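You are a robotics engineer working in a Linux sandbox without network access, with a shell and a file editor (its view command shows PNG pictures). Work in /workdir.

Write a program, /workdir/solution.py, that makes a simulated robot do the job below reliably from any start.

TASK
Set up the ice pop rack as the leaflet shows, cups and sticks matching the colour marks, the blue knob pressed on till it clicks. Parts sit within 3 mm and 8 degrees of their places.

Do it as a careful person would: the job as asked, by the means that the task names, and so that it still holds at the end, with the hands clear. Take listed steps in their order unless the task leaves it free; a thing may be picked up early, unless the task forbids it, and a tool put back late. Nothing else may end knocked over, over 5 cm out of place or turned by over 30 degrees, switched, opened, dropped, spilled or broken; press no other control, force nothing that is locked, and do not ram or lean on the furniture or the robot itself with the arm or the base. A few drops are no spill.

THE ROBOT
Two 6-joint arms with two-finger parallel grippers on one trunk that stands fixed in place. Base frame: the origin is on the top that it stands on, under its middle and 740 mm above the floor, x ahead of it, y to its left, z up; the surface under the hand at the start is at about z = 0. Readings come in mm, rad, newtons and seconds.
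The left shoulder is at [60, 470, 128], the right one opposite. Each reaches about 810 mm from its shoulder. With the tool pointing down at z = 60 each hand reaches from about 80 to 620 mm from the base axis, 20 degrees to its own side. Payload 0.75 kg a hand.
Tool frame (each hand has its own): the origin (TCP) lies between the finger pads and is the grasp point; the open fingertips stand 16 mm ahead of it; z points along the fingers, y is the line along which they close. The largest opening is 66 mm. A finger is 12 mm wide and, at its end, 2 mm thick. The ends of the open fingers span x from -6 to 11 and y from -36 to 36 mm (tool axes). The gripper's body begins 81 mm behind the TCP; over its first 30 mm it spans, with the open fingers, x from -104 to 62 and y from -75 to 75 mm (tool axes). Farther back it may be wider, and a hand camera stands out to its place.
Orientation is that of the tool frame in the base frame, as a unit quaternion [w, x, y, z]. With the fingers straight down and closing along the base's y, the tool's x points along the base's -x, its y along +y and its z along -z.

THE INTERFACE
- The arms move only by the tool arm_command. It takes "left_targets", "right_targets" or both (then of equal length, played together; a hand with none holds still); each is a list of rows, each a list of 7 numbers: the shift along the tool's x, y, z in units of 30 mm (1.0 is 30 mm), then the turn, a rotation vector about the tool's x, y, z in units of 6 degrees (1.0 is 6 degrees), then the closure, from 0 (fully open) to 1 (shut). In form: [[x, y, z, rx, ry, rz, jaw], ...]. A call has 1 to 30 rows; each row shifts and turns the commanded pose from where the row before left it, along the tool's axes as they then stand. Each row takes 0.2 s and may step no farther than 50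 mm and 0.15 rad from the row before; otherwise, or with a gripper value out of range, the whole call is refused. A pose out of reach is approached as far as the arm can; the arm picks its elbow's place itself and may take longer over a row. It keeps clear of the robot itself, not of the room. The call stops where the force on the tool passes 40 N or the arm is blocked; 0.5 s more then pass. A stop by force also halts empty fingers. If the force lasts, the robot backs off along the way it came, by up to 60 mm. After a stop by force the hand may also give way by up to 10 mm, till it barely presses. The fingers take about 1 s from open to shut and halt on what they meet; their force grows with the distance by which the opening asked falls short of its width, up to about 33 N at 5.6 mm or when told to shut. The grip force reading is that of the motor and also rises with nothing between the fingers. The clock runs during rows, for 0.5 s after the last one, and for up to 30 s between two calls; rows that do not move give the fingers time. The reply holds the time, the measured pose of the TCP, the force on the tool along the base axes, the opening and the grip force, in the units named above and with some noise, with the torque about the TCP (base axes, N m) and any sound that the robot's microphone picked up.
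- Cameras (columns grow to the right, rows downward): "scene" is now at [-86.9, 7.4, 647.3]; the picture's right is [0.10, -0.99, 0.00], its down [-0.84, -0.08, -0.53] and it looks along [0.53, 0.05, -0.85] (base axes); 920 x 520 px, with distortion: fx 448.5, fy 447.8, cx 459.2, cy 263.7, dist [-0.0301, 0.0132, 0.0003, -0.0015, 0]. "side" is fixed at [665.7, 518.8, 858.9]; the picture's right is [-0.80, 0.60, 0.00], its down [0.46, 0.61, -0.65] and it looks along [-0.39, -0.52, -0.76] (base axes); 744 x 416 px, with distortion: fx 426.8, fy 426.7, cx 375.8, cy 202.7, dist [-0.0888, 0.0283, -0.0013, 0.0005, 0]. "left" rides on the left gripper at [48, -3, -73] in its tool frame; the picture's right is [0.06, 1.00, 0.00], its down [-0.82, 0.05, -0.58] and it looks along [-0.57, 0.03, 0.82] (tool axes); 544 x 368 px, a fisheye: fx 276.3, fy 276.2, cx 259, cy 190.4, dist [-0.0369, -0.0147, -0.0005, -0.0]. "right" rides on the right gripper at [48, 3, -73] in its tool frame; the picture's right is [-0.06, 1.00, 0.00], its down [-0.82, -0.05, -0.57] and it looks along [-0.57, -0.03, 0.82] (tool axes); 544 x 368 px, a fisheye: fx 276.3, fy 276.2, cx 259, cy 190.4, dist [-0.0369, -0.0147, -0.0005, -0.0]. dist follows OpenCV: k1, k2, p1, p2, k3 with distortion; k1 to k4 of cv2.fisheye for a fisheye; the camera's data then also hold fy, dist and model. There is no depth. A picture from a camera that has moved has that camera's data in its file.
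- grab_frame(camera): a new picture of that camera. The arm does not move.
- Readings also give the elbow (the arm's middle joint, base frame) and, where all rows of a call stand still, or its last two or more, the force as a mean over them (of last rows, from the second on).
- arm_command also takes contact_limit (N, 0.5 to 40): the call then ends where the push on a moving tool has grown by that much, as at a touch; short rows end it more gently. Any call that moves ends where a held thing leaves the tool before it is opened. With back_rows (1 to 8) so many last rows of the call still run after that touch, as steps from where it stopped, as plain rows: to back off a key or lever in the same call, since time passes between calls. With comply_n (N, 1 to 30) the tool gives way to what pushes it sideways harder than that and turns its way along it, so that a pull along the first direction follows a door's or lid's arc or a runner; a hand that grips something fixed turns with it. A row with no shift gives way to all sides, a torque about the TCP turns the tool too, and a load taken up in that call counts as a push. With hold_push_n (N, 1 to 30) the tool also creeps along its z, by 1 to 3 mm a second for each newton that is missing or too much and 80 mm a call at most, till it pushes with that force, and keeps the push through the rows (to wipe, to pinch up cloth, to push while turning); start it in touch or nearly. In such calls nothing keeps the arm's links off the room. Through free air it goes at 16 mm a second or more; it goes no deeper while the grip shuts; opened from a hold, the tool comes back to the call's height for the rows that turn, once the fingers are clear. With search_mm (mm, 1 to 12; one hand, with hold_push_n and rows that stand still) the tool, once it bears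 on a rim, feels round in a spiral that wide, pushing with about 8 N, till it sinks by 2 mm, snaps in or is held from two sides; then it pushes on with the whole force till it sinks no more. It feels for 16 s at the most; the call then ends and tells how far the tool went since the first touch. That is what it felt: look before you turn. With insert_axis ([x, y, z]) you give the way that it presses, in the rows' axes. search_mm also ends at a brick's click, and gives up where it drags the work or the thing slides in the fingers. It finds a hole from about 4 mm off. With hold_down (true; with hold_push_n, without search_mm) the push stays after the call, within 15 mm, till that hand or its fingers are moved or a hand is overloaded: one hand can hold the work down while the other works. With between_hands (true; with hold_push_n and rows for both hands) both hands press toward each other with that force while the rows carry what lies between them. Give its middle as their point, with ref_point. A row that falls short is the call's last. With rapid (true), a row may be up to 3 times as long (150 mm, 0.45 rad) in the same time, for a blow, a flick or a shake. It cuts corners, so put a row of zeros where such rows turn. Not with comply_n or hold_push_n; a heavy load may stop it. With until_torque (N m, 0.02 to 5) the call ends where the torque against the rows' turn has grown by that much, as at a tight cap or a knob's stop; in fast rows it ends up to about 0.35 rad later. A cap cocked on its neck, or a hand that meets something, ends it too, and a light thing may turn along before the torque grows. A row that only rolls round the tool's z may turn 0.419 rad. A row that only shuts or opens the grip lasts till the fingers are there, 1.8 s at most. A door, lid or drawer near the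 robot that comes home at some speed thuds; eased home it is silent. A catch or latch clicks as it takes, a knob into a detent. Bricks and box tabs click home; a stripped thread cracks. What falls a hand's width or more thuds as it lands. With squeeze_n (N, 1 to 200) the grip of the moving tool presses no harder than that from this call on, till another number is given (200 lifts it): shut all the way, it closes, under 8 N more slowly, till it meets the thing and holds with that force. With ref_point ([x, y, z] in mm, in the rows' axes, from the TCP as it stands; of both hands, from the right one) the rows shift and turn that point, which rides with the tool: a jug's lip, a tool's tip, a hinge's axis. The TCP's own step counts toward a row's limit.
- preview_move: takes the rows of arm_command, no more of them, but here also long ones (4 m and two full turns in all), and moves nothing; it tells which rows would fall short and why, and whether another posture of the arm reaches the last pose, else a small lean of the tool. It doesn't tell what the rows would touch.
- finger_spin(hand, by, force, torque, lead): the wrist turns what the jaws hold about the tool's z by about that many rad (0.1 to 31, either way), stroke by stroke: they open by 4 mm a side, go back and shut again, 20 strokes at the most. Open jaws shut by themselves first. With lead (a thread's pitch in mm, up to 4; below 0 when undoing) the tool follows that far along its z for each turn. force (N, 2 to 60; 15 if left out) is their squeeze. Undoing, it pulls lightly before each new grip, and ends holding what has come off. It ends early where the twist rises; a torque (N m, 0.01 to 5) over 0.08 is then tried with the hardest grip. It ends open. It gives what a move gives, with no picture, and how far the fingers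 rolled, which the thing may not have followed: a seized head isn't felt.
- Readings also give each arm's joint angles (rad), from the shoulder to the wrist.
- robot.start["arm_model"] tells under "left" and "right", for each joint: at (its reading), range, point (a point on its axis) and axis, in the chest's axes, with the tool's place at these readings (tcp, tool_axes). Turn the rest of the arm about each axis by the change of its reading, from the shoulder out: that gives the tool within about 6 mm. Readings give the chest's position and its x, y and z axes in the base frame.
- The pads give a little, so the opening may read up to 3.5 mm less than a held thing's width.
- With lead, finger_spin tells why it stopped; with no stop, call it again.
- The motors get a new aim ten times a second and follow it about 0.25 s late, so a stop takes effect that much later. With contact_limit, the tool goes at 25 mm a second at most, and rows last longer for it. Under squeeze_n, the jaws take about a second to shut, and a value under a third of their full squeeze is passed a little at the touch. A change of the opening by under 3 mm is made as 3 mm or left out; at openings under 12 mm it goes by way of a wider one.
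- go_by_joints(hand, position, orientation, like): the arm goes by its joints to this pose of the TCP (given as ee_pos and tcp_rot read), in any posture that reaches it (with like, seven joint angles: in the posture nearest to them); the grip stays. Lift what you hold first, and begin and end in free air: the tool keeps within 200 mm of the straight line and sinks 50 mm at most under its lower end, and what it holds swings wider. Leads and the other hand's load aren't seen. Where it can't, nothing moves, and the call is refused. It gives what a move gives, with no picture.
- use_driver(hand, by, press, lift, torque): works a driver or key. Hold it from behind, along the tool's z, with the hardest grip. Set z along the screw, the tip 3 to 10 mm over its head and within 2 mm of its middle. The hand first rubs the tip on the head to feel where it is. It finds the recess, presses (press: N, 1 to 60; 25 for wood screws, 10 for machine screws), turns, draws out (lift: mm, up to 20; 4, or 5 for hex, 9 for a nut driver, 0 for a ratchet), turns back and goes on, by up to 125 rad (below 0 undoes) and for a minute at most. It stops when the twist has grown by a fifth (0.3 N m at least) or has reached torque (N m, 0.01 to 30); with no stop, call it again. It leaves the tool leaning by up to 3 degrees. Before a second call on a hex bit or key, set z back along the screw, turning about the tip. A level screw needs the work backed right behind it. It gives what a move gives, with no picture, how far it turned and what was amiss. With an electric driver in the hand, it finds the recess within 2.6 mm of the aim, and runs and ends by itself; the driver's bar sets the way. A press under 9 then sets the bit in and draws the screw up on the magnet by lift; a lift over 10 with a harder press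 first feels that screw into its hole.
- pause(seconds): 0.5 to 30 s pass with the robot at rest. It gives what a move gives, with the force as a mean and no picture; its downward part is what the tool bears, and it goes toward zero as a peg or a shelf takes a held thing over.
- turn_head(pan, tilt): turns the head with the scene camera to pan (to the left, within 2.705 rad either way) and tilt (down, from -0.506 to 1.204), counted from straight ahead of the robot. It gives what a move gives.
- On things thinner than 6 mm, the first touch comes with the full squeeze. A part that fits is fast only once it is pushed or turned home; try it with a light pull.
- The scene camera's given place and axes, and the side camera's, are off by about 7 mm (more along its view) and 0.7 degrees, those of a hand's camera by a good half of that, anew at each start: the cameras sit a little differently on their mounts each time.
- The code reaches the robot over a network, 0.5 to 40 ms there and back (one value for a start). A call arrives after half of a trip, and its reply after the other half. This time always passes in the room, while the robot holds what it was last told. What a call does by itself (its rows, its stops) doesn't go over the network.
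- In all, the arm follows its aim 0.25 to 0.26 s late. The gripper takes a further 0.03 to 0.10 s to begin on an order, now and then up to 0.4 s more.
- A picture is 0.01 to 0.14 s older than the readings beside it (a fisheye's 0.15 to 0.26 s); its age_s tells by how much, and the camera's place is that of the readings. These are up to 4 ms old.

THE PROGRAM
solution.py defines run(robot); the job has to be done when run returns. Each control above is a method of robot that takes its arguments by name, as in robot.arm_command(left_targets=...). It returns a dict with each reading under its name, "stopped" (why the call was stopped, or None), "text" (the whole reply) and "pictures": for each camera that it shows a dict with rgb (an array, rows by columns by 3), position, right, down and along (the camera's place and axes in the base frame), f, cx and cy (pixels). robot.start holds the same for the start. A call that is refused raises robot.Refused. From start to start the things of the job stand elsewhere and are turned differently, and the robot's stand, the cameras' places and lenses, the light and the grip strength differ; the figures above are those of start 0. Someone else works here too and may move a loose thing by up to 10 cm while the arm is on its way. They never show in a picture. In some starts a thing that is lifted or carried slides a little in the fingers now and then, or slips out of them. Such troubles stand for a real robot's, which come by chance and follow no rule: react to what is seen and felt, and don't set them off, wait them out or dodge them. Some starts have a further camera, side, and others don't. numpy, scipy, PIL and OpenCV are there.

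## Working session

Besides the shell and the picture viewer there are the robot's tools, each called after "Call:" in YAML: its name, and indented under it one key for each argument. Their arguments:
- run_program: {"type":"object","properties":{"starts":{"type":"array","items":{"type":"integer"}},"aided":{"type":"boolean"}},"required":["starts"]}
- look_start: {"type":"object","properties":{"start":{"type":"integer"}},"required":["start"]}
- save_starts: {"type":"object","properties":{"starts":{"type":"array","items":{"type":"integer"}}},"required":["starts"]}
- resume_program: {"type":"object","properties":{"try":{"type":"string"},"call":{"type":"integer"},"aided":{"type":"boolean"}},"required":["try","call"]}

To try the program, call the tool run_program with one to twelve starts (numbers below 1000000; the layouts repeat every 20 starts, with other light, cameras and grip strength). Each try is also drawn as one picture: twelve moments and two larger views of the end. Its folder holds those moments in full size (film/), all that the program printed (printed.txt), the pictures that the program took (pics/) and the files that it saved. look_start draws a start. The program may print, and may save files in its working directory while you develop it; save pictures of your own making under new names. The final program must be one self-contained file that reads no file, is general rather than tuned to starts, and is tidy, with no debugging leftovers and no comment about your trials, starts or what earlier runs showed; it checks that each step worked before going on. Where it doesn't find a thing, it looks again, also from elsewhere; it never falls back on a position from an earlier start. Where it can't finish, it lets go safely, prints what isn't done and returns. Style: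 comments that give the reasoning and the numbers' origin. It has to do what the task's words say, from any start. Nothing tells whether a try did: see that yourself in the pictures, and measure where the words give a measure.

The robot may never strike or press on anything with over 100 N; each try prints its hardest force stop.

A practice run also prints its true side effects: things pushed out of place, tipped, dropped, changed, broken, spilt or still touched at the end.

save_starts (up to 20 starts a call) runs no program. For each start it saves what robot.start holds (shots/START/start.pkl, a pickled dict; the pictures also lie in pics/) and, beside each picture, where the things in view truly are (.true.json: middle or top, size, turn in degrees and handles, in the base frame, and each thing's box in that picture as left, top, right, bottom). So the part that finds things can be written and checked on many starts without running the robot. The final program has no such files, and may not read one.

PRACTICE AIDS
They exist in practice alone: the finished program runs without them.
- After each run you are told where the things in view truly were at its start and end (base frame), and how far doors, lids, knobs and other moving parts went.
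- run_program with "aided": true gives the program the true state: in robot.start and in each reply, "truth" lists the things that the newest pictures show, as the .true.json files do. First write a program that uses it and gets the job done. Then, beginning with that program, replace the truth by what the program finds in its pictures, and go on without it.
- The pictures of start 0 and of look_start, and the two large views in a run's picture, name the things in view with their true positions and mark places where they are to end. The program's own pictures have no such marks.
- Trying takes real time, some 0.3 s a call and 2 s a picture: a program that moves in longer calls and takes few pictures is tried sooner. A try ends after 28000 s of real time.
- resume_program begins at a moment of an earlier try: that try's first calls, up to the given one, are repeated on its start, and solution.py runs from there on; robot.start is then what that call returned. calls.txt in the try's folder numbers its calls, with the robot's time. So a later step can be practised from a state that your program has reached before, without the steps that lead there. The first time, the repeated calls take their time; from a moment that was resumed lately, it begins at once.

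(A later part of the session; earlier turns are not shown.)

```bash
cd /workdir; cat src/80_job*
```

```text
# ---------------------------------------------------------------- the job

Seat = collections.namedtuple("Seat", "kind colour y z")   # where a part's top ends up, in the rack's frame


class Job:
    def __init__(self, robot):
        self.robot, self.world = robot, World()
        self.arms = [Arm(robot, hand) for hand in SIDES]
        self.head_error = np.eye(4)
        self.handled, self.trail = None, None   # the part last gone for, and where it last was

    # ---- looking and getting about

    def look(self, arm=None):
        """A picture from an arm's camera, or from the head's."""
        camera = arm.hand if arm else "scene"
        covers = [(STAND, np.eye(4))] + [b for other in self.arms if other is not arm for b in other.bodies()]
        if arm:
            covers.append((fingers(round(arm.opening), 1.0), arm.tool))
        view = View(self.robot.grab_frame(camera=camera)["pictures"][camera], covers)
        view.T = arm.tool @ arm.mount if arm else view.T @ self.head_error
        return view

    def obstacles(self, arm):
        return self.world.bodies() + [(STAND, np.eye(4))] + [b for other in self.arms if other is not arm for b in other.bodies()]

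    def travel(self, arm, goal, opening=None):
        """Take an arm to these joint angles, with the other one parked. Gives whether it got there."""
        if goal is not PARKED:
            for other in self.arms:
                if other is not arm:
                    self.park(other)
        for _ in range(3):
            path = way_between(arm, goal, max(opening or 0, arm.opening), self.obstacles(arm))
            if path is None:
                note("no way")  #D
                return False
            if opening is not None:
                arm.jaw = 1 - opening / WIDEST
            if arm.follow(path):
                return True
        return False

    def park(self, arm):
        if np.abs(arm.q - PARKED).max() > 0.15 and not self.travel(arm, PARKED):
            raise Unfinished(f"the {arm.hand} arm finds no free way back")

    def can_stand(self, arm, tool, room):
        q = joints_for(arm.hand, tool)
        bodies = arm_bodies(arm.hand, q, WIDEST)[:3]
        return (leeway(q) > 0.1 and lowest(bodies) > 110 and self.world.is_indoors(tool)
                and clearance(bodies, self.obstacles(arm), room) >= room)

    # ---- getting to know the table and the robot

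    def find_fixtures(self):
        """Find the rack and the leaflet, turning the head where they don't show."""
        world = self.world
        for head in (None, (0.0, 1.0), (0.4, 0.95), (-0.4, 0.95), (0.0, 0.75)):
            if head:
                self.robot.turn_head(pan=head[0], tilt=head[1])
            view = self.look()
            world.find_table(view)
            if world.find_rack(view) and world.find_leaflet(view):
                return view
        raise Unfinished("the rack or its leaflet is not to be seen")

    def calibrate(self, scene):
        """The readings are off by some degrees in each joint, and each camera sits a little off its mount.
        The fingers show how a hand's camera sits, and the rack, seen from three sides by each, shows the rest."""
        world, sightings = self.world, []
        guess = np.r_[world.rack.T[:2, 3], heading(world.rack.T[:, 0])]

        def errors(x):
            rack = pose((x[0], x[1], DECK), rot_z(x[2]))
            found = [miss(tool_at(arm.hand, angles + x[3:].reshape(2, 6)[self.arms.index(arm)]) @ arm.mount,
                          rack @ inv(seen), (0, 0, 100)) / np.repeat([0.8, 0.005], 3) for arm, angles, seen in sightings]
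            return np.r_[(x[:3] - guess) / (12, 12, 0.015), x[3:] / np.tile(np.repeat([0.012, 0.04], 3), 2), *found]

        for arm in self.arms:
            side, shots = SIDES[arm.hand], []
            for at, camera_side, lean, opening in (((0, 150, 125), 90, 10, 66), ((-90, 90, 125), 170, 5, 50),
                                                   ((0, 70, 120), 90, 35, 34)):
                tool = world.rack.T @ tool_pose(np.multiply(at, (1, side, 1)), side * camera_side * DEG, lean * DEG)
                inward = unit((shoulder(arm.hand) - tool[:3, 3]) * (1, 1, 0))
                tool = next((T for by in range(0, 240, 20) if self.can_stand(arm, T := shifted(tool, by * inward), 30)), None)
                if tool is not None and self.travel(arm, joints_for(arm.hand, tool), opening):
                    shots.append((self.look(arm), arm.angles, arm.opening))
            nominal = arm.mount
            found = search_and_fit(lambda d: [Sight(view, blade, inv(nominal @ nudge(d)) @ pose((0, s * opening / 2, 0)), [], "dark")
                                              for view, _, opening in shots for s, blade in FINGER_BLADES.items()],
                                   [2.2, 2.2, 4, 0.004, 0.004, 0.004])
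            arm.mount = nominal @ nudge(found.x)
            note("mount", arm.hand, found.x * [1, 1, 1, 57, 57, 57], np.array(found.shares))  #D
            for view, angles, opening in shots:
                tool = tool_at(arm.hand, angles + arm.offsets)
                view.T = tool @ arm.mount
                covers = [(fingers(round(opening), 1.0), tool)]
                known = any(a is arm for a, _, _ in sightings)
                found = search_and_fit(lambda d: [sight(view, RACK.shape, world.rack.T, covers, camera=view.T @ nudge(d))],
                                       np.repeat([4, 0.015] if known else [9, 0.04], 3), 4000, 6)
                note("rack", found.x * [1, 1, 1, 57, 57, 57], found.shares[0])  #D
                show("cal", [sight(view, RACK.shape, world.rack.T, covers, camera=view.T @ nudge(found.x))])  #D
                if found.shares[0] > 0.55:
                    sightings.append((arm, angles, inv(view.T @ nudge(found.x)) @ world.rack.T))
                    x = least_squares(errors, np.r_[guess, np.zeros(12)], loss="soft_l1", f_scale=2).x
                    world.rack.T = pose((x[0], x[1], DECK), rot_z(x[2]))
                    self.arms[0].offsets, self.arms[1].offsets = x[3:].reshape(2, 6)
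            if not any(a is arm for a, _, _ in sightings):
                raise Unfinished(f"the {arm.hand} hand's camera doesn't make out the rack")
        note("offsets", x[:2], x[2:] / DEG, "\n", errors(x)[15:].reshape(-1, 6))  #D
        found = search_and_fit(lambda d: [sight(scene, RACK.shape, world.rack.T, scene.covers, camera=scene.T @ nudge(d))],
                               [5, 5, 9, 0.008, 0.008, 0.008])
        self.head_error = nudge(found.x)
        note("head", found.x * [1, 1, 1, 57, 57, 57], found.shares)  #D
        scene = View(scene.picture, scene.covers)
        scene.T = scene.T @ self.head_error
        world.find_table(scene)
        world.find_leaflet(scene)
        return scene

    def survey(self):
        for arm in self.arms:
            self.park(arm)
        view = self.look()
        self.world.update(view)
        show_world("survey", self.world, view)  #D
        return view

    def unseen(self, view, points):
        """Which points a picture doesn't show."""
        own = apply(inv(view.T), points)
        hidden = ~view.shows(view.lens(own), 15) | (own[:, 2] < 20) | (norm(own, axis=1) > (380 if view.fisheye else np.inf))
        for shape, T in view.covers + self.world.bodies():
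            back = inv(T)
            hidden[~hidden] = shape.hides(apply(back, view.T[:3, 3]), apply(back, points[~hidden]))
        return hidden

    def hunt(self, wanted):
        """Look for missing things with the head, then with the hands: where one was lost, and where the head can't see."""
        world, view = self.world, self.survey()
        if all(t.T is not None for t in wanted):
            return
        grid = np.array(list(itertools.product(range(-40, 720, 22), range(-700, 701, 22), [8.0])))
        grid = grid[(world.inside_table(grid) > 30) & (STAND.distance(grid) > 10)]
        for shape, T in world.bodies():
            grid = grid[shape.distance(apply(inv(T), grid)) > 6]
        behind, aside = apply(inv(world.leaflet.T), grid)[:, :2].T
        grid = grid[behind < np.where(np.abs(aside) < 210, 0, 150)]
        worth = 0.05 + self.unseen(view, grid)
        if self.handled in wanted:
            worth *= 1 + 8 * np.exp(-(norm(grid[:, :2] - self.trail[:2], axis=1) / 150) ** 2)
        lens, rng = self.look(self.arms[0]), np.random.default_rng(len(grid))
        for _ in range(14):
            options = []
            for target in rng.choice(grid, 150, p=worth / worth.sum()):
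                arm = self.arms[rng.integers(2)]
                tool = tool_pose((0, 0, 0), rng.uniform(-np.pi, np.pi), rng.uniform(-35, 25) * DEG)
                # The clearest part of a hand's picture lies 15 degrees off the fingers' way, beside their tips.
                sightline = tool[:3, :3] @ (-0.26, 0, 0.97)
                tool[:3, 3] = target - rng.uniform(220, 280) * sightline - tool[:3, :3] @ arm.mount[:3, 3]
                if self.can_stand(arm, tool, 25):
                    lens.T, lens.covers = tool @ arm.mount, [(fingers(WIDEST), tool)]
                    options.append((worth @ self.unseen(lens, grid), arm, tool))
            _, arm, tool = min(options, key=lambda o: o[0], default=(0, None, None))
            if arm and self.travel(arm, joints_for(arm.hand, tool), WIDEST):
                view = self.look(arm)
                world.update(view, 400)
                show_world("hunt", world, view)  #D
                if all(t.T is not None for t in wanted):
                    return
                worth[~self.unseen(view, grid)] *= 0.15

    # ---- taking and putting

    def take(self, thing, carry):
        """Look at a part from close by, and lift it. Gives False, with empty hands, where it is not as planned."""
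        world, arm, grasp = self.world, carry.arm, carry.grasp
        planned = carry.tool @ inv(grasp.tool)
        view = self.look(arm)
        world.seek(view, thing)
        show_world("hover", world, view, thing)  #D
        for back, slack in ((22, 20), (0, 6)):
            if thing.T is None:
                break
            T = thing.kind.nearest(thing.T, planned)
            tool, (far, turn) = T @ grasp.tool, gap(T, planned)
            room = room_for(arm, thing.kind.nearest(world.settled(thing), T) @ grasp.tool, grasp.opening, world.bodies([thing]))
            note("seen off by", as_nudge(inv(planned) @ T) * [1, 1, 1, 57, 57, 57])  #D
            if far > slack or turn > 20 * DEG or room < -1:
                break
            planned = T
            if back:
                arm.glide(backed_off(tool, back))
                view = self.look(arm)
                world.recheck(view, thing)
                show_world("near", world, view, thing)  #D
                continue
            arm.trim(backed_off(tool, 20), PAD, (1.5, 1.5, 4, 0.03, 0.03, 0.03))
            arm.feel(tool, 7)
            note("at grasp", miss(arm.tool, tool, PAD) * [1, 1, 1, 57, 57, 57])  #D
            if norm(miss(arm.tool, tool, PAD)[:3]) < 5 and arm.trim(tool, PAD, (2.5, 2.5, 1.5, 0.05, 0.05, 0.05)):
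                arm.set_jaws(0)
                note("width", arm.opening, miss(arm.tool, tool, PAD) * [1, 1, 1, 57, 57, 57])  #D
                # The pads give, so the opening reads about 1.2 mm less than the width.
                if abs(arm.opening + 1.2 - grasp.width) < 3:
                    # Shutting centres the part between the fingers and squares it to them.
                    d = as_nudge(inv(arm.tool) @ tool) * (1, 0, 1, 0, 1, 0)
                    rise = Place(world, thing, T).rise
                    arm.load, arm.grip, arm.width = thing, nudge(d) @ inv(grasp.tool), arm.opening
                    thing.T, thing.held, thing.home = None, True, None
                    arm.glide(shifted(arm.tool, (rise + 4) * UP), 10)
                    return True
                arm.set_jaws(grasp.opening)
        if gap(arm.tool, backed_off(carry.tool, STANDOFF))[0] > 15:
            arm.glide(backed_off(arm.tool, 40))
        return False

    def see_grip(self, arm, view):
        """Measure how the part sits in the fingers; it may have slid or swung."""
        thing, about = arm.load, apply(inv(arm.grip), PAD)
        covers = view.covers[-1:] + [(t.kind.shape, t.T) for t in (self.world.rack, self.world.guide) if t.T is not None]

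        def sights(d):
            return [sight(view, thing.kind.shape, arm.tool @ varied(arm.grip, d, about), covers, thing.colour)]

        # The knob is too short and round to show a small swing.
        swing = 0.004 if thing.kind is KNOB else 0.03
        near = fit(sights, [2.5, 1, 2.5, 0.025, swing, 0.025], (10, 5, 3))
        wide = search_and_fit(sights, [5, 1, 6, 0.025, 8 * swing, 0.025], 1500, 2)
        found = wide if wide.shares[0] > near.shares[0] + 0.1 else near
        note("grip", found.x * [1, 1, 1, 57, 57, 57], near.shares[0], wide.shares[0])  #D
        if found.shares[0] > 0.3:
            arm.grip = varied(arm.grip, found.x, about)
        view.covers.append((thing.kind.hull, arm.tool @ arm.grip))

    def see_holder(self, arm, view, holder, seat):
        """Where a hand's picture puts a seat of the rack or the guide, or None. What is left of the arm's error
        cancels that way, since the held part is measured in the same picture."""
        shape = GUIDE_HOLES if holder.kind is GUIDE else holder.kind.shape
        covers, about = self.world.covers(view, [holder]), apply(inv(holder.T), seat[:3, 3])
        T = shifted(holder.T, arm.drift)
        found = fit(lambda d: [sight(view, shape, varied(T, d, about), covers)], [2.5, 2.5, 1.5, 0.012, 0.012, 0.012], (8, 4, 3))
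        note("holder", (found.x + np.r_[arm.drift, 0, 0, 0]) * [1, 1, 1, 57, 57, 57], found.shares[0], np.diag(found.spread)[:3] ** 0.5)  #D
        self.last = sight(view, shape, varied(T, found.x, about), covers)  #D
        if found.shares[0] < 0.35 or np.diag(found.spread)[:2].max() > 1:
            return None
        seen = varied(shifted(seat, arm.drift), found.x, (0, 0, 0))
        arm.drift = arm.drift + 0.3 * found.x[:3]
        return seen

    def insert(self, arm, place, nominal):
        """Line the held part up over its seat by sight, and feel it down. Gives whether it went in."""
        kind = arm.load.kind
        entry, foot = ENTRIES[kind], -2 * kind.hull.half[2] * UP
        seat = shifted(nominal, arm.drift)

        def look_again():
            nonlocal seat
            view = self.look(arm)
            self.see_grip(arm, view)
            seen = self.see_holder(arm, view, place.holder, nominal)
            show("aim", [self.last, sight(view, arm.load.kind.shape, arm.tool @ arm.grip, view.covers[-2:-1], arm.load.colour)])  #D
            seat = seat if seen is None else seen

        def tool_for(z):
            return seat @ pose((*aside, z)) @ inv(arm.grip)

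        def hover():
            """Where the shoulder's arc through the mouth of the seat begins; from 10 mm up the foot doesn't hide it."""
            return tool_at(arm.hand, swung(arm.hand, joints_for(arm.hand, tool_for(entry.height - 2)), 12))

        def offset():
            return apply(inv(seat) @ arm.tool @ arm.grip, foot) - foot

        def height():
            return offset()[2]

        def astray():
            note("error", miss(arm.tool, hover(), apply(arm.grip, foot)) * [1, 1, 1, 57, 57, 57])  #D
            return np.abs(miss(arm.tool, hover(), apply(arm.grip, foot)) / entry.tolerance).max()

        # The guide hides the whole rack under it, so the rack is looked at past its side.
        over = arm.tool
        if kind is GUIDE:
            arm.glide(shifted(over, -50 * nominal[:3, 0]))
        look_again()
        if kind is GUIDE:
            arm.glide(over)
        # The seat lies a mm or so from where it is seen. Each miss tells where it is not, and the next aim
        # is the spot with the most belief within the play.
        spots = np.array(list(itertools.product(np.arange(-5, 5.1, 0.5), repeat=2)))
        belief = (1 + (spots ** 2).sum(1) / 4) ** -3
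        covered = np.exp(-(((spots[:, None] - spots) / entry.play) ** 2).sum(2))
        for _ in range(10):
            aside = spots[np.argmax(covered @ belief)]
            note("aside", aside)  #D
            room = room_for(arm, shifted(nominal, (entry.enough - 2) * UP) @ inv(arm.grip), arm.width + 6, place.others)
            if room < -1 or not arm.glide(hover(), 10):
                return False
            for _ in range(3):
                arm.trim(hover(), apply(arm.grip, foot), entry.tolerance, 6)
                look_again()
                if astray() < 1.5:
                    break
            if arm.dip(height() - max(entry.height - 8, entry.end + 2)):
                note("dipped", apply(inv(seat) @ arm.tool @ arm.grip, foot) - foot, arm.reply[arm.hand + "_contact_force"])  #D
                for goal, stride in ((entry.end + 8, 12), (entry.end, 4)):
                    if height() > goal + 1 and not arm.feel(tool_for(goal), stride):
                        break
                    note("down", apply(inv(seat) @ arm.tool @ arm.grip, foot) - foot, arm.reply[arm.hand + "_contact_force"])  #D
            if height() > entry.enough:
                note("held back", apply(inv(seat) @ arm.tool @ arm.grip, foot) - foot, arm.reply[arm.hand + "_contact_force"])  #D
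                look_again()   # it may be home all the same, if it has slid down in the fingers
            if height() < entry.enough:
                return True
            if height() > entry.height - 8:
                belief *= np.where((np.abs(spots - offset()[:2]) < 0.8 * np.array(entry.play)).all(1), 0.1, 1)
            arm.glide(shifted(arm.tool, (entry.height + 10 - height()) * UP), 10)
        return False

    def set_down(self, arm, T):
        """Put the held part on the table, after a look at the spot. Gives whether it got there."""
        world, view = self.world, self.look(arm)
        self.see_grip(arm, view)
        world.update(view, 260)
        if (clearance([(arm.load.kind.hull, T)], world.bodies([world.battens]), 5) < 5
                or room_for(arm, shifted(T, 3 * UP) @ inv(arm.grip), arm.width + 6, world.bodies()) < 0
                or not arm.glide(shifted(T, 8 * UP) @ inv(arm.grip))):
            return False
        arm.trim(shifted(T, 8 * UP) @ inv(arm.grip), PAD, (5, 5, 3, 0.025, 0.025, 0.1))
        arm.feel(shifted(T, -4 * UP) @ inv(arm.grip), 3, 4)
        note("set down", (arm.tool @ arm.grip)[2, 3] - T[2, 3])  #D
        return True

    def let_go(self, arm):
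        thing, arm.load = arm.load, None
        thing.T, thing.held = arm.tool @ arm.grip, False
        self.trail = thing.middle
        arm.set_jaws(arm.width + 15)
        arm.glide(backed_off(arm.tool, STANDOFF - 10), 8)

    def put(self, arm, place, T):
        """Take the held part to a place and let go of it there. Gives False, still holding it, where that fails."""
        thing, over = arm.load, shifted(T, (place.rise + 8) * UP)
        if not self.travel(arm, joints_for(arm.hand, over @ inv(arm.grip))):
            return False
        arm.clicked = False
        if not (self.insert(arm, place, T) if place.holder else self.set_down(arm, T)):
            return False
        locks = place.holder and thing.kind is KNOB
        if locks:
            arm.press(35)   # short of the robot's stop at 40 N, after which it would back off and pull at the knob
        self.let_go(arm)
        if locks and not arm.clicked:
            # The knob may have slid in the grip; the shut fingertips can't slide past its top.
            start = arm.tool
            tips = pose(T[:3, 3] + 8 * UP - start[:3, :3] @ PAD, start[:3, :3])
            arm.set_jaws(0)
            arm.glide(shifted(tips, 10 * UP))
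            arm.trim(shifted(tips, 10 * UP), PAD, (1.5, 1.5, 3, 0.05, 0.05, 0.05))
            arm.feel(shifted(tips, -4 * UP), 4)
            arm.press(40)
            arm.glide(start)
        return True

    def put_aside(self, arm, origin):
        """Put the held part where its grip allows, so that it can be taken anew."""
        options = [(place.penalty + awkwardness(arm.hand, T @ inv(arm.grip), place.rise), place, T)
                   for place in stopovers(self.world, arm.load, True) + origin for T in place.kind.alike(place.T)]
        roomy = ((place, T) for cost, place, T in sorted(options, key=lambda o: o[0])
                 if cost < np.inf and room_for(arm, T @ inv(arm.grip), arm.width + 15, place.others) > 1)
        if not any(self.put(arm, place, T) for place, T in itertools.islice(roomy, 3)):
            raise Unfinished(f"there is no place to put {arm.load} down")

    def drag(self, thing):
        """Draw a part that no grasp reaches toward open table, with the shut fingertips pressed on its top."""
        world, plan = self.world, best_drag(self.world, self.arms, thing)
        if plan is None:
            raise Unfinished(f"neither hand gets at {thing}")
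        arm, tool, by = plan
        note("===== drag", thing, thing.middle, arm.hand, by, tool[:3, 2])  #D
        self.handled, self.trail = thing, thing.middle
        world.setbacks.append(tool)
        if not self.travel(arm, joints_for(arm.hand, backed_off(tool, STANDOFF)), 0):
            return
        planned, view = thing.T, self.look(arm)
        world.seek(view, thing)
        show_world("hover", world, view, thing)  #D
        if thing.T is None or norm(thing.middle - self.trail) > 10 or thing.T[:3, 2] @ planned[:3, 2] < np.cos(15 * DEG):
            return
        tool = shifted(tool, (top_of(thing.kind, thing.T) - top_of(thing.kind, planned)) * (1, 1, 0))
        arm.glide(shifted(tool, 12 * UP))
        arm.trim(shifted(tool, 12 * UP), PAD, (1.5, 1.5, 4, 0.05, 0.05, 0.05))
        arm.feel(shifted(tool, -5 * UP), 3, 4)
        note("pressed", miss(arm.tool, tool, PAD), arm.reply[arm.hand + "_contact_force"])  #D
        arm.wipe(by, 14)
        note("dragged", miss(arm.tool, shifted(tool, by), PAD), arm.reply[arm.hand + "_contact_force"])  #D
        arm.glide(backed_off(shifted(arm.tool, 15 * UP), 40))
        thing.T = shifted(thing.T, by)
        view = self.look(arm)
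        world.seek(view, thing)
        show_world("hover", world, view, thing)  #D

    def check(self, arm, thing, seat):
        """See whether a part sits in its seat. The seats centre the parts, so one that is off is far off."""
        world, view = self.world, self.look(arm)
        nominal = self.seat_pose(seat)
        thing.T = nominal
        seen = self.see_holder(arm, view, world.guide if seat.kind is GUIDE else self.holder(seat), nominal)
        if seat.kind is GUIDE:
            T, there = seen, nominal
        else:
            there = shifted(nominal, arm.drift) if seen is None else seen
            T, share = world.refine(view, thing.kind, there, thing.colour, [thing])
            show("check", [self.last, sight(view, thing.kind.shape, T, world.covers(view, [thing]), thing.colour)])  #D
            note("share", share)  #D
            T = T if share > 0.4 else None
        if T is not None and (seat.kind is not KNOB or arm.clicked):
            # One picture tells a thing's distance far less well than its direction.
            off, sightline = T[:3, 3] - there[:3, 3], unit(there[:3, 3] - view.T[:3, 3])
            note("check", thing, off, norm(np.cross(off, sightline)), off @ sightline, gap(there, thing.kind.nearest(T, there))[1] / DEG)  #D
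            if norm(np.cross(off, sightline)) < 3 and abs(off @ sightline) < 7 and gap(there, thing.kind.nearest(T, there))[1] < 8 * DEG:
                thing.home = seat
                return True
        note("CHECK FAILED")  #D
        world.update(view, 260)
        return False

    # ---- the leaflet's steps

    def seat_pose(self, seat):
        if seat.kind in (KNOB, STICK):
            return self.world.guide.T @ pose((0, seat.y, seat.z - 20))
        return self.world.rack.T @ pose((0, seat.y, seat.z))

    def holder(self, seat):
        return self.world.guide if seat.kind in (KNOB, STICK) else self.world.rack

    def seats(self):
        """In the leaflet's order: cups on the left, then on the right, guide, knob, sticks on the left, then on the right."""
        marks = list(zip(self.world.marks, SLOTS))
        return ([Seat(CUP, colour, y, 12) for colour, y in marks] + [Seat(GUIDE, "pale", 0, 20), Seat(KNOB, "blue", 0, 46)]
                + [Seat(STICK, colour, y, 48) for colour, y in marks])

    def open_seats(self):
        return [seat for seat in self.seats() if all(t.home != seat for t in self.world.loose)]

    def work_on(self, seat):
        """Carry a part one stage toward a seat."""
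        world = self.world
        things = [t for t in world.loose if (t.kind, t.colour) == seat[:2] and not t.home]
        if missing := [t for t in things if t.T is None]:
            self.hunt(missing)
        # Of two like parts, one that is on its way goes first, else the one farther to the seat's side.
        known = sorted((t for t in things if t.T is not None), key=lambda t: (t is not self.handled, -t.middle[1] * seat.y))
        for thing in known:
            if route := best_route(world, self.arms, thing, Place(world, thing, self.seat_pose(seat), self.holder(seat))):
                break
        else:
            if not known:
                raise Unfinished(f"{things[0]} is not to be found")
            return self.drag(known[0])
        note("=====", thing, thing.middle, seat.y, [(c.arm.hand, c.grasp.width, round(c.grasp.lean / DEG), round(float(c.cost), 1)) for c in route])  #D
        self.handled, self.trail = thing, thing.middle
        carry, arm = route[0], route[0].arm
        if not self.travel(arm, joints_for(arm.hand, backed_off(carry.tool, STANDOFF)), carry.grasp.opening):
            world.setbacks.append(carry.tool)
            self.survey()
            return
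        if gap(thing.T, self.seat_pose(seat))[0] < 12 and self.check(arm, thing, seat):
            return
        origin = [Place(world, thing, carry.tool @ inv(carry.grasp.tool))] * (thing.kind is GUIDE)
        with self.minding_slips(arm):
            if not self.take(thing, carry):
                world.setbacks.append(carry.tool)
            elif not self.put(arm, carry.place, carry.end):
                world.setbacks.append(carry.end @ carry.grasp.tool)
                self.put_aside(arm, origin)
            elif len(route) == 1:
                self.check(arm, thing, seat)

    @contextlib.contextmanager
    def minding_slips(self, arm):
        try:
            yield
        except Slipped:
            note("SLIPPED", arm.reply["text"].split("time_s")[0], arm.tool[:3, 3])  #D
            arm.load.held, arm.load = False, None
            self.trail = arm.tool[:3, 3]
            arm.glide(shifted(arm.tool, 30 * UP))
            self.survey()

    def get_ready(self):
        if dev_resume(self): return  #D
        for arm in self.arms:
            self.park(arm)
        scene = self.find_fixtures()
        self.world.update(scene)
        scene = self.calibrate(scene)
        for thing in self.world.loose:
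            thing.T = None
        self.world.update(scene)
        show_world("survey", self.world, scene)  #D

    def review(self):
        """With the hands out of the way, see with the head that the knob and the sticks still show over the guide."""
        view = self.survey()
        for thing in self.world.loose:
            if thing.kind in (KNOB, STICK):
                pixels = view.pixels(apply(thing.T, box(-4, 4, -3, 3, -6, 0)))
                note("review", thing, sample(view.paint(thing.colour), pixels[None]).mean())  #D
                if view.shows(pixels).all() and sample(view.paint(thing.colour), pixels[None]).mean() < 0.3:
                    thing.home = None

    def work(self):
        self.get_ready()
        tries = collections.Counter()
        while seats := self.open_seats():
            dev_dump(self)  #D
            if not tries[seats[0]]:
                self.world.setbacks = []
            tries[seats[0]] += 1
            if tries[seats[0]] > 16:
                raise Unfinished(f"16 tries did not get the {seats[0].kind.name} into its place")
            self.work_on(seats[0])
            if not self.open_seats():
                self.review()

    def withdraw(self):
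        """Put down whatever is held, at the worst on what lies under it, and get the hands clear."""
        for arm in sorted(self.arms, key=lambda a: a.load is None):
            with contextlib.suppress(Unfinished, self.robot.Refused), self.minding_slips(arm):
                if arm.load:
                    self.put_aside(arm, [])
            with contextlib.suppress(Unfinished, self.robot.Refused), self.minding_slips(arm):
                if arm.load:
                    arm.feel(shifted(arm.tool, -lowest(arm.bodies()) * UP), 6, 4)
                    self.let_go(arm)
                self.park(arm)


def run(robot):
    robot = dev_begin(robot)  #D
    job = Job(robot)
    try:
        job.work()
        print("The rack is set up.")
    except (Unfinished, robot.Refused) as trouble:
        job.withdraw()
        left = [str(t) for t in job.world.pops + [job.world.guide, job.world.knob] if not t.home]
        print(f"Not finished: {trouble}. Not in place: {', '.join(left)}.")
    finally:  #D
        dev_end(job)  #D
```

```bash
cd /workdir; cat src/70_plan* src/25_parts* src/27_body*
```

```text
# ---------------------------------------------------------------- choosing grasps and ways

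# `tool` is the tool's pose in the part's frame. `lean` turns it about the line along which the fingers close,
# from straight above the part; where it is positive the hand camera is underneath.
Grasp = collections.namedtuple("Grasp", "tool width opening lean cost")


def grasps(kind, holds):
    """Each hold is (closing axis, width, z of the faces' middle, how far the tips pass that, cost)."""
    found = []
    for (axis, width, z, depth, cost), lean in itertools.product(holds, range(-170, 181, 10)):
        closing = np.eye(3)[axis]
        R = np.column_stack([np.cross(closing, -UP), closing, -UP]) @ rot_y(-lean * DEG)
        tool = pose(z * UP + depth * R[:, 2] - R @ PAD, R)
        if clearance([(PALM, tool)], [(kind.hull, np.eye(4))]) > 0:
            found.append(Grasp(tool, width, min(width + 14, WIDEST), lean * DEG, cost))
    return found


# The tips stop short of a flange's or a handle's lower edge, since that comes to lie on the rack.
GRASPS = {CUP: grasps(CUP, [(0, 52, -5.5, 3, 0), (1, 32, -5.5, 3, 0.8), (0, 39, -52, 2, 2), (1, 19, -52, 2, 2)]),
          STICK: grasps(STICK, [(0, 24, -14, 6, 0), (0, 24, -14, 3, 0.5), (0, 24, -14, 0, 1.5), (1, 12, -12, 4, 1.5),
                                (0, 10.8, -45, 3, 3), (0, 10.8, -70, 3, 3.5)]),
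          KNOB: grasps(KNOB, [(0, 26, -5.7, 6, 0), (0, 26, -5.7, 2, 1), (0, 17, -19, 2, 2)]),
          GUIDE: grasps(GUIDE, [(0, 56, -4, 7, 0), (0, 56, -4, 2.5, 1)])}
STANDOFF = 55.0   # from here the hand camera sees a part whole, between the open fingers
PARKED = np.array([0.0, -0.57, 2.09, 0.0, 1.62, 0.0])   # folded over its foot, out of the scene camera's way

# One carry: the poses of the tool as it takes the part, and of the part as it is let go.
Carry = collections.namedtuple("Carry", "arm grasp tool place end cost")


def tool_pose(at, camera_side, lean):
    """The tool pointing down with its camera toward a heading, and leaning that way."""
    return pose(at, rot_z(camera_side) @ rot_x(np.pi) @ rot_y(-lean))


def backed_off(tool, by):
    return tool @ pose((0, 0, -by))


def awkwardness(hand, tool, rise):
    """What it costs to work at a pose, coming along the fingers or from `rise` above; infinite out of reach.
    Near a straight elbow half a mm takes 20 mrad at the joints, and the arm gets jerky."""
    lean = np.arccos(np.clip(-tool[2, 2], -1, 1))
    if lean > 65 * DEG or abs(tool[2, 1]) > 0.6:
        return np.inf
    q = joints_for(hand, tool)
    room, elbow = leeway(q), q[2]
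    for other in (backed_off(tool, STANDOFF), shifted(tool, rise * UP)):
        there = joints_for(hand, other)
        room, elbow = min(room, leeway(there)), min(elbow, there[2])
        if room < 0.06 or np.abs(there - q).max() > 1.2:
            return np.inf
    return ((lean / (40 * DEG)) ** 4 + 2 * max(0.3 - room, 0) + 12 * max(0.9 - elbow, 0) ** 2
            + 0.1 * abs(q[5]) + 0.2 * abs(q[3]))


class Place:
    """A pose in which a part stands or could be put down, and what each grasp costs there."""

    def __init__(self, world, thing, T, holder=None, penalty=0.0):
        self.world, self.kind, self.T, self.holder, self.penalty = world, thing.kind, T, holder, penalty
        self.others = world.bodies([thing]) + [(STAND, np.eye(4))]
        # `rise` is the lift that takes the part 10 mm clear of all that is under and beside it.
        beside = world.bodies([thing, world.leaflet])
        self.rise = next((h for h in range(30, 140, 4) if clearance([(self.kind.hull, shifted(T, h * UP))], beside, 10) >= 10), 140)
        self.reached, self.cleared = {}, {}

    def reachable(self, arm):
        """{index of a grasp: [(cost, the part's pose)]} by reach and lean alone."""
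        if arm not in self.reached:
            self.reached[arm] = found = {}
            for (i, grasp), T in itertools.product(enumerate(GRASPS[self.kind]), self.kind.alike(self.T)):
                tool = T @ grasp.tool
                cost = awkwardness(arm.hand, tool, self.rise)
                if cost < np.inf and self.world.is_indoors(tool):
                    if self.holder and self.kind in LEAN_COSTS:
                        cost += np.interp(grasp.lean / DEG, *LEAN_COSTS[self.kind])
                    found.setdefault(i, []).append((cost + self.world.bad_luck(tool), T))
        return self.reached[arm]

    def cost(self, arm, i):
        """(cost, the part's pose) of grasp i with clearances counted in; the cost is infinite where it collides."""
        if (arm, i) not in self.cleared:
            grasp, best = GRASPS[self.kind][i], (np.inf, None)
            for cost, T in sorted(self.reachable(arm).get(i, ()), key=lambda c: c[0]):
                if cost < best[0]:
                    room = room_for(arm, T @ grasp.tool, grasp.opening, self.others)
                    best = min(best, (cost + 0.25 * max(7 - room, 0) if room > 0.5 else np.inf, T), key=lambda c: c[0])
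            self.cleared[arm, i] = best
        return self.cleared[arm, i]


def room_for(arm, tool, opening, others):
    """The least clearance of the open hand at a pose and on its way there. The table's level is known
    three times as well as the places of things."""
    room = 7.0
    for back in (0, 20, STANDOFF):
        bodies = arm_bodies(arm.hand, joints_for(arm.hand, backed_off(tool, back)), opening)[:3]
        room = min(room, max(lowest(bodies) * np.array([1, 3])), clearance(bodies, others, 7))
        if room < 0:
            break
    return room


def best_carry(arms, start, end):
    """The cheapest way to take a part from one place to another in one grip, or None."""
    if not arms:
        return None
    options = []
    for arm in arms:
        here, there = start.reachable(arm), end.reachable(arm)
        options += [(GRASPS[start.kind][i].cost + min(c for c, _ in here[i]) + min(c for c, _ in there[i]), arm, i)
                    for i in here if i in there]
    best = None
    for bound, arm, i in sorted(options, key=lambda o: o[0]):
        if best and bound >= best.cost:
            break
        grasp, (take, T) = GRASPS[start.kind][i], start.cost(arm, i)
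        if take < np.inf:
            put, at = end.cost(arm, i)
            if put < np.inf and (not best or grasp.cost + take + put < best.cost):
                best = Carry(arm, grasp, T @ grasp.tool, end, at, grasp.cost + take + put)
    return best


def openness(world, thing, points):
    """How far points on the table are from everything but that thing, and their worth as places for it:
    that room up to 90 mm, less what they lie beyond the easy reach of either arm."""
    points = np.c_[points[:, :2], np.full(len(points), 40)]
    room = np.minimum(world.inside_table(points) - 60, STAND.distance(points) - 30)
    for shape, T in world.bodies([thing]):
        edges = ConvexHull(apply(T, shape.corners)[:, :2]).equations
        room = np.minimum(room, (points[:, :2] @ edges[:, :2].T + edges[:, 2]).max(1))
    reach = np.max([norm(points - shoulder(hand), axis=1) for hand in SIDES], 0)
    return room, np.minimum(room, 90) - 0.5 * np.maximum(reach - 540, 0)


def free_spots(world, thing, count=5):
    grid = np.array(list(itertools.product(range(90, 520, 20), range(-400, 401, 20))))
    room, worth = openness(world, thing, grid)
    worth[room < thing.kind.hull.half[:2].max() + 22] = -np.inf
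    spots = []
    while len(spots) < count and worth.max() > -np.inf:
        spots.append(grid[worth.argmax()])
        worth[norm(grid - spots[-1], axis=1) < 70] = -np.inf
    return spots


def stopovers(world, thing, lying):
    """Places where a part can be put down to be taken anew: standing ones, or lying ones too."""
    kind, places = thing.kind, []
    if kind is STICK:
        # A stick stands only in a slot, and one in a slot of its own colour would be a step out of turn.
        for holder, T in world.sockets(STICK, [thing]):
            y = apply(inv(world.rack.T), T[:3, 3])[1]
            if holder is not world.guide or world.marks[np.abs(np.array(SLOTS) - y).argmin()] != thing.colour:
                places.append(Place(world, thing, T, holder, 1.5))
    for R, rarity in kind.lies if lying else kind.lies[:1]:
        upright = R[2, 2] > 0.999
        if upright or lying and abs(R[2, 2]) < 0.35:
            span = 2 * np.pi / kind.spins if upright else 2 * np.pi
            for xy, yaw in itertools.product(free_spots(world, thing), np.arange(0, span - 0.01, 30 * DEG)):
                places.append(Place(world, thing, kind.resting(rot_z(yaw) @ R, xy), None, 1 + rarity))
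    return places


def best_route(world, arms, thing, goal):
    """The carries that take a part to the goal at least cost, by way of up to two stopovers; or None."""
    def total(route):
        return sum(c.cost + c.place.penalty + 2 for c in route)

    start = Place(world, thing, world.settled(thing))
    direct = best_carry(arms, start, goal)
    routes = [[direct]] if direct else []
    for lying in (False, True):
        if routes and min(map(total, routes)) < (12 if lying else 5.5):
            break
        places = stopovers(world, thing, lying)
        lasts = {p: best_carry(arms, p, goal) for p in places}
        lasts = sorted(((c.cost, p, c) for p, c in lasts.items() if c), key=lambda l: l[0])
        routes += [[first, last] for _, p, last in lasts[:16] if (first := best_carry(arms, start, p))]
        if lying and not routes:
            firsts = sorted((c for p in places if (c := best_carry(arms, start, p))), key=lambda c: c.cost)
            routes += [[first, second, last] for first in firsts[:12] for _, p, last in lasts[:10]
                       if (second := best_carry(arms, first.place, p))]
    return min(routes, key=total, default=None)


def top_of(kind, T):
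    """The highest point of a part over the middle of its flange, handle or cap."""
    above = apply(T, kind.hull.pieces[0].mean(0)) + 200 * UP
    return above - UP * kind.hull.ray_entry(apply(inv(T), above), -T[2:3, :3]).min()


def best_drag(world, arms, thing):
    """The arm, the tool's pose and the shift that draw a part farthest into the open; or None."""
    T, others = world.settled(thing), world.bodies([thing]) + [(STAND, np.eye(4))]
    hull, tips = thing.kind.hull, top_of(thing.kind, T)
    least = min(clearance([(hull, shifted(T, 2 * UP))], others, 5), 5) - 1.5
    shifts = []
    for angle in np.arange(0, 360, 15) * DEG:
        steps = (far * rot_z(angle)[:, 0] for far in range(15, 181, 15))
        shifts += list(itertools.takewhile(lambda by: clearance([(hull, shifted(T, by + 2 * UP))], others, 5) > least, steps))[1:]
    tools = [shifted(tool := tool_pose(tips, side * DEG, lean * DEG), -tool[:3, :3] @ PAD)
             for side, lean in itertools.product(range(0, 360, 15), range(-45, 46, 15))]

    def cost(arm, tool):
        cost = awkwardness(arm.hand, tool, 30) + world.bad_luck(tool)
        return cost if cost < np.inf and world.is_indoors(tool) and room_for(arm, tool, 0, others) > 3 else np.inf

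    starts = sorted(((cost(arm, tool), arm, tool) for arm in arms for tool in tools), key=lambda s: s[0])
    starts = [s for s in starts[:25] if s[0] < np.inf]
    for by in sorted(shifts, key=lambda by: 0.1 * norm(by) - openness(world, thing, (tips + by)[None])[1][0]):
        for _, arm, tool in starts:
            if all(cost(arm, shifted(tool, share * by)) < np.inf for share in (1, 0.66, 0.33)):
                return arm, tool, by
    return None


def raised(hand, q, by):
    """The angles that lift the tool straight up as far as the arm can, and by the shoulder alone for the rest."""
    tool = tool_at(hand, q)
    for lift in range(by, 0, -20):
        there = joints_for(hand, shifted(tool, lift * UP))
        if leeway(there) > 0 and np.abs(there - q).max() < 1:
            q, by = there, by - lift
            break
    return swung(hand, q, by)


def way_between(arm, goal, opening, others):
    """Joint angles, a row apart, that take the arm to the goal clear of everything; or None."""
    def state(q):
        bodies = arm.bodies(q, opening)
        bodies = bodies[:3] + bodies[5:]   # the upper arm never comes near anything
        return bodies[0][1][:3, 3], clearance(bodies, others, 25), lowest(bodies)

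    def is_clear(q, margin, height):
        # Near its ends the way may be as tight and as low as they are.
        at, room, low = state(q)
        return (room > min(margin, *(r + 0.006 * margin * norm(at - p) for p, r, _ in ends)) - 3
                and low > min(height, *(z + 0.7 * norm((at - p)[:2]) for p, _, z in ends)) - 8)

    def rows(a, b):
        far, turn = gap(tool_at(arm.hand, a), tool_at(arm.hand, b))
        count = 1 + int(max(far / 32, turn / 0.11, np.abs(b - a).max() / 0.11))
        return list(np.linspace(a, b, count + 1)[1:])

    start = arm.q
    ends = state(start), state(goal)
    folded = np.r_[(start[0] + goal[0]) / 2, PARKED[1:5], (start[5] + goal[5]) / 2]
    vias = [], [folded], [raised(arm.hand, folded, 100)]
    heights = sorted(itertools.product((0, 50, 100, 170), repeat=2), key=sum)
    # A good way keeps 25 mm off what is known, and 110 mm up, over any part that someone may have moved.
    for (margin, height), via, (up, down) in itertools.product(((25, 110), (12, 40)), vias, heights):
        corners = ([start] + [raised(arm.hand, start, up)] * (up > 0) + via
                   + [raised(arm.hand, goal, down)] * (down > 0) + [goal])
        path = [q for a, b in zip(corners, corners[1:]) for q in rows(a, b)]
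        if all(is_clear(q, margin, height) for q in path[2::3] + path[::3] + path[1::3]):
            # The last row is cut up so that the arm eases in.
            before = ([start] + path)[-2]
            return path[:-1] + [before + share * (goal - before) for share in (0.6, 0.9, 1)]
    return None


# ---------------------------------------------------------------- the things of the job
# All sizes were measured in close pictures. A thing's frame lies in the middle of its top, with z up,
# x across the rack (away from the robot) and y along it.

SLOTS = (108, 70, 32, -32, -70, -108)   # y of the rack's and the guide's slots, from the robot's left
DECK = 74.0                             # height of the rack's deck


class Kind:
    """A kind of thing. `shape` has the edges that pictures show, `hull` is the plainer body used for outlines
    and clearances. `lies` lists the ways it can come to rest as (turn from upright, how unlikely that is);
    `spins` is the number of turns about z that leave it the same."""

    def __init__(self, name, pieces, hull=None, lies=((np.eye(3), 0),), spins=2, spacing=3.0):
        self.name, self.lies, self.spins = name, lies, spins
        self.shape = Shape(pieces, spacing)
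        self.hull = Shape(hull or pieces, 2 * spacing)

    def alike(self, T):
        """All the poses in which the thing looks as it does in T."""
        return [T @ pose(R=rot_z(2 * np.pi * i / self.spins)) for i in range(self.spins)]

    def nearest(self, T, other):
        """T spun about its own z so as to match the other pose best."""
        turn = heading(T[:3, :3].T @ other[:3, 0])
        return T @ pose(R=rot_z(turn if self.spins > 2 else turn - wrap(turn, 2 * np.pi / self.spins)))

    def resting(self, R, xy, level=0.0):
        """The pose turned by R with the middle over xy and the lowest point on that level."""
        T = pose(R=R)
        return shifted(T, np.r_[xy - apply(T, self.hull.middle)[:2], level - apply(T, self.hull.corners)[:, 2].min()])


def rack_pieces(sides):
    return (pierced_plate(68.2, 291.6, -4.2, 0, [(y, 45.9, 26) for y in SLOTS])
            + [box(-44.2, 44.2, -169.1, 169.1, -DECK, 3 - DECK)]
            + [box(-33.4, 33.4, s * 142, s * 145.8, 3 - DECK, -4.2) for s in (-1, 1)]
            + [turned((0, 4), (top - 5, 4), (top, 2.2), at=(0, y), sides=sides)
               for y, top in ((0, 32), (134, 27.6), (-134, 27.6))]
            + [box(-34.7, -34.1, y - 14, y + 14, -14.2, 0) for y in SLOTS])


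def rest_pieces(length, height, holes):
    return (pierced_plate(64.5, length, -6, 0, holes)
            + [box(-37.5, 37.5, s * length / 2, s * (length / 2 - 10), -height, -6) for s in (-1, 1)])


CUP_BODY = taper((-12, 43, 23.5), (-74, 37, 17))
STICK_BLADE = taper((-28, 10.8, 3.3), (-79, 10.8, 3.3), (-84, 4.7, 1.5))
KNOB_CAP = turned((0, 10.8), (-0.6, 12.3), (-2.2, 13), (-9.2, 13), (-10.8, 12.3), (-11.4, 10.8), sides=24)
# A lying cup rests on its flange and foot at 83 degrees, a lying knob on its cap and stem at 72, or on its cap's rim.
CUP = Kind("cup", pierced_plate(52, 32, -12, 0, [(0, 39.5, 19)]) + [CUP_BODY],
           [box(-26, 26, -16, 16, -12, 0), CUP_BODY],
           [(np.eye(3), 0), (rot_x(83 * DEG), 1), (rot_y(83 * DEG), 1), (rot_x(np.pi), 2),
            (rot_x(25 * DEG), 2), (rot_y(25 * DEG), 2)], spacing=2.0)
STICK = Kind("stick", [rounded(box(-8.8, 8.8, -2.8, 2.8, -24.8, -3.2), 3.2), STICK_BLADE],
             [box(-12, 12, -6, 6, -28, 0), STICK_BLADE],
             [(rot_x(90 * DEG), 1), (rot_y(90 * DEG), 1.5), (rot_x(60 * DEG), 2.5), (rot_x(115 * DEG), 2.5)],
             spacing=1.5)
KNOB = Kind("knob", [KNOB_CAP, turned((-11.4, 8.4), (-26, 8.4), sides=24)],
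            [turned((0, 13), (-11.4, 13), sides=12), turned((-11.4, 8.4), (-26, 8.4), sides=12)],
            [(np.eye(3), 0), (rot_x(72 * DEG), 1), (rot_x(90 * DEG), 1.4), (rot_x(np.pi), 1)], spins=16, spacing=1.5)
GUIDE = Kind("guide", pierced_plate(56, 292, -8, 0, [(y, 12.3, 4.4) for y in SLOTS] + [(y, 9, 9) for y in (-134, 0, 134)]),
             [box(-28, 28, -146, 146, -8, 0)])
# On the rack the guide's sides can't be told from the deck's, white on white, so it is known by the rims of its holes.
GUIDE_HOLES = Shape(GUIDE.shape.pieces, 1.5)
GUIDE_HOLES.keep((np.abs(GUIDE_HOLES.points[:, 0]) < 10) & (GUIDE_HOLES.points[:, 2] > -0.1))
GUIDE_HOLES.outward[:, 2] = 0
RACK = Kind("rack", rack_pieces(32), rack_pieces(8), spins=1)
MARK = Kind("mark", [box(-35, -34.1, -14, 14, -14.2, 0)])
CUP_REST = Kind("cup rest", rest_pieces(188, 66, [(y, 47, 27) for y in (-62, 0, 62)]))
STICK_REST = Kind("stick rest", rest_pieces(168, 62, [(y, 12.3, 4.4) for y in (-52, 0, 52)]), rest_pieces(168, 62, []))
BATTENS = Kind("battens", [box(-12, 12, -83, 83, -14, 0)] + [box(-36, 36, s * 83, s * 95, -14, 0) for s in (-1, 1)])
# The leaflet is an A3 board that leans back by 30 degrees on a prop; its frame lies in the middle of its foot.
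BOARD = [(x + d, y, z) for x, z in ((0, 0), (148, 257)) for y in (-210, 210) for d in (0, 0.5)]
LEAFLET = Kind("leaflet", [np.array(BOARD)], [np.array(BOARD + [(200, -210, 0), (200, 210, 0)])], spins=1, spacing=8.0)

# The places that take a part upright: {holder: [(part, y, height of the part's top over the holder's)]}.
SOCKETS = {RACK: [(CUP, y, 12) for y in SLOTS] + [(GUIDE, 0, 20)],
           GUIDE: [(STICK, y, 28) for y in SLOTS] + [(KNOB, 0, 26)],
           CUP_REST: [(CUP, y, 12) for y in (-62, 0, 62)],
           STICK_REST: [(STICK, y, 28) for y in (-52, 0, 52)]}
# How a part goes in: from what height over its seat; how well it is lined up first, along and about the base axes;
# the play at its foot across and along the rack; the height that it is lowered to; and the height under which nothing
# can hold it up but the fingers. The knob stops short, since it has to be pressed.
Entry = collections.namedtuple("Entry", "height tolerance play end enough")
ENTRIES = {CUP: Entry(62, (1.2, 1.2, 3, 0.02, 0.02, 0.02), (4.4, 4.5), 0, 7),
           GUIDE: Entry(20, (0.7, 0.7, 2, 0.012, 0.03, 0.005), (2.3, 2.3), 0, 4),
           KNOB: Entry(12, (0.7, 0.7, 2, 0.03, 0.03, 0.2), (2.1, 2.1), 6, 10),
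           STICK: Entry(56, (1, 0.4, 3, 0.03, 0.03, 0.03), (3.8, 1.4), 0, 7)}
# Leans of the hand in degrees, and what they cost there. From straight behind a part the hand camera sees neither
# a stick's tip nor a knob's stem, and a knob pressed from far aside tips over.
LEAN_COSTS = {STICK: ((-20, -10, 10, 35, 45), (6, 2, 0, 0, 4)), KNOB: ((-30, -10, 0, 25, 40), (9, 0.5, 0, 0, 7))}


# ---------------------------------------------------------------- the robot's body
# An arm is worked with six angles: waist, shoulder, elbow, forearm roll, wrist pitch and wrist roll.
# Its lengths and limits are those of robot.start["arm_model"]; the outer sizes were measured in pictures.

SIDES = {"left": 1, "right": -1}
UPPER_ARM, FOREARM, HAND = np.array([60.0, 0.0, 300.0]), 300.0, 199.7
LOWEST = np.array([-2.9, -1.7, 0.3, -2.6, 0.25, -3.0])   # a little inside the stops, and off the straight
HIGHEST = np.array([2.9, 1.17, 2.95, 2.6, 2.15, 3.0])    # elbow and wrist, where the arm loses a direction
WIDEST = 66.0
PAD = np.array([3.9, 0.0, 15.4])                         # the middle of the fingertips in the tool's frame


def shoulder(hand):
    return np.array([60.0, 470.0 * SIDES[hand], 128.0])


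def links(hand, q):
    """Poses of the waist, the upper arm, the forearm and the tool."""
    waist = pose(shoulder(hand), rot_z(q[0]))
    upper = waist @ pose(R=rot_y(q[1]))
    fore = upper @ pose(UPPER_ARM, rot_y(q[2]) @ rot_z(q[3]))
    return waist, upper, fore, fore @ pose((0, 0, FOREARM), rot_y(q[4]) @ rot_z(q[5])) @ pose((0, 0, HAND))


def tool_at(hand, q):
    return links(hand, q)[3]


def joints_for(hand, T):
    """The elbow-up angles that put the tool at T; out of reach, the elbow comes out straight."""
    wrist = T[:3, 3] - HAND * T[:3, 2] - shoulder(hand)
    length, bend = norm(UPPER_ARM), np.arctan2(UPPER_ARM[0], UPPER_ARM[2])
    elbow = np.arccos(np.clip((wrist @ wrist - length ** 2 - FOREARM ** 2) / (2 * length * FOREARM), -1, 1))
    lean = np.arctan2(norm(wrist[:2]), wrist[2]) - np.arctan2(FOREARM * np.sin(elbow), length + FOREARM * np.cos(elbow))
    M = (rot_z(heading(wrist)) @ rot_y(lean + elbow)).T @ T[:3, :3]
    return np.array([heading(wrist), lean - bend, elbow + bend,
                     np.arctan2(M[1, 2], M[0, 2]), np.arccos(np.clip(M[2, 2], -1, 1)), np.arctan2(M[2, 1], -M[2, 0])])


def joints_read(hand, reading):
    turn = Rotation.from_quat(np.roll(reading[hand + "_tcp_rot"], -1))
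    return joints_for(hand, pose(reading[hand + "_ee_pos"], turn.as_matrix()))


def swung(hand, q, by):
    """The angles that lift the tool by about so much with the shoulder alone."""
    return q - [0, by / max(norm((tool_at(hand, q)[:3, 3] - shoulder(hand))[:2]), 250), 0, 0, 0, 0]


def leeway(q):
    """The angle left to the nearest joint limit."""
    return min((q - LOWEST).min(), (HIGHEST - q).min())


def finger(side, opening=0.0, pad=0.0):
    """A finger in the tool's frame. The fingers toe in: their tips meet first."""
    levels = ((15.4 + pad, (-1.1 - pad, 8.9 + pad), (-pad, 1.4 + pad)),
              (-40.0, (-21.2 - pad, 19.5 + pad), (5.5 - pad, 26.7 + pad)))
    return np.array([(x, side * (y + opening / 2), z) for z, xs, ys in levels for x in xs for y in ys])


def finger_root(side, opening):
    levels = ((-38, (-22, 21), (4.5, 28)), (-50, (-27, 33), (5, 33)), (-72, (-30, 35), (7, 40)))
    return np.array([(x, side * (y + opening / 2), z) for z, xs, ys in levels for x in xs for y in ys])


@functools.cache
def fingers(opening, pad=0.0):
    return Shape([finger(s, opening, pad) for s in (-1, 1)] + [finger_root(s, opening) for s in (-1, 1)], 5)


def finger_blade(side):
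    """A shut finger with only those edges that the real one has."""
    shape = Shape([finger(side)], 3)
    shape.keep(shape.points[:, 2] > -38)
    return shape


FINGER_BLADES = {s: finger_blade(s) for s in (-1, 1)}
# The rail, the motor and wrist, the unused camera on its bracket, and the hand camera; each 4 mm too big.
PALM = Shape([box(-36, 29, -79, 79, -115, -72), box(-42, 42, -44, 44, -235, -111),
              box(-108, -30, -26, 26, -135, -74), box(25, 66, -12, 12, -100, -62)], 12)
WAIST_BODY = Shape([box(-45, 45, -62, 62, -50, 40)], 20)
UPPER_BODY = Shape([box(-28, 28, -45, 45, 0, 270), box(-28, 90, -45, 45, 255, 335)], 20)
FOREARM_BODY = Shape([box(-30, 30, -45, 45, -25, 325)], 20)
# The arms' feet with their supply boxes, and the head's pole, which leans back.
STAND = Shape([p for y in (-470, 470) for p in (turned((0, 112), (22, 112), at=(60, y), sides=8),
                                               turned((22, 78), (85, 66), at=(60, y), sides=8),
                                               box(-170, -20, y - 60, y + 60, 0, 65))]
              + [turned((0, 54), (25, 54), (70, 40), sides=12),
                 np.vstack([box(-28, 28, -24, 24, 50, 51), box(-135, -100, -18, 18, 500, 501)])], 12)


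def camera_mount(hand):
    """The hand camera's nominal pose in the tool's frame, as the task gives it."""
    s = SIDES[hand]
    return pose([47.8, -2.85 * s, -73.3], Rotation.from_euler("xyz", [-35.05, 0, 90 - 3.45 * s], degrees=True).as_matrix())


def arm_bodies(hand, q, opening):
    """The arm as (shape, pose) pairs, from the fingers inward."""
    waist, upper, fore, tool = links(hand, q)
    return [(fingers(round(opening)), tool), (PALM, tool), (FOREARM_BODY, fore), (UPPER_BODY, upper), (WAIST_BODY, waist)]
```

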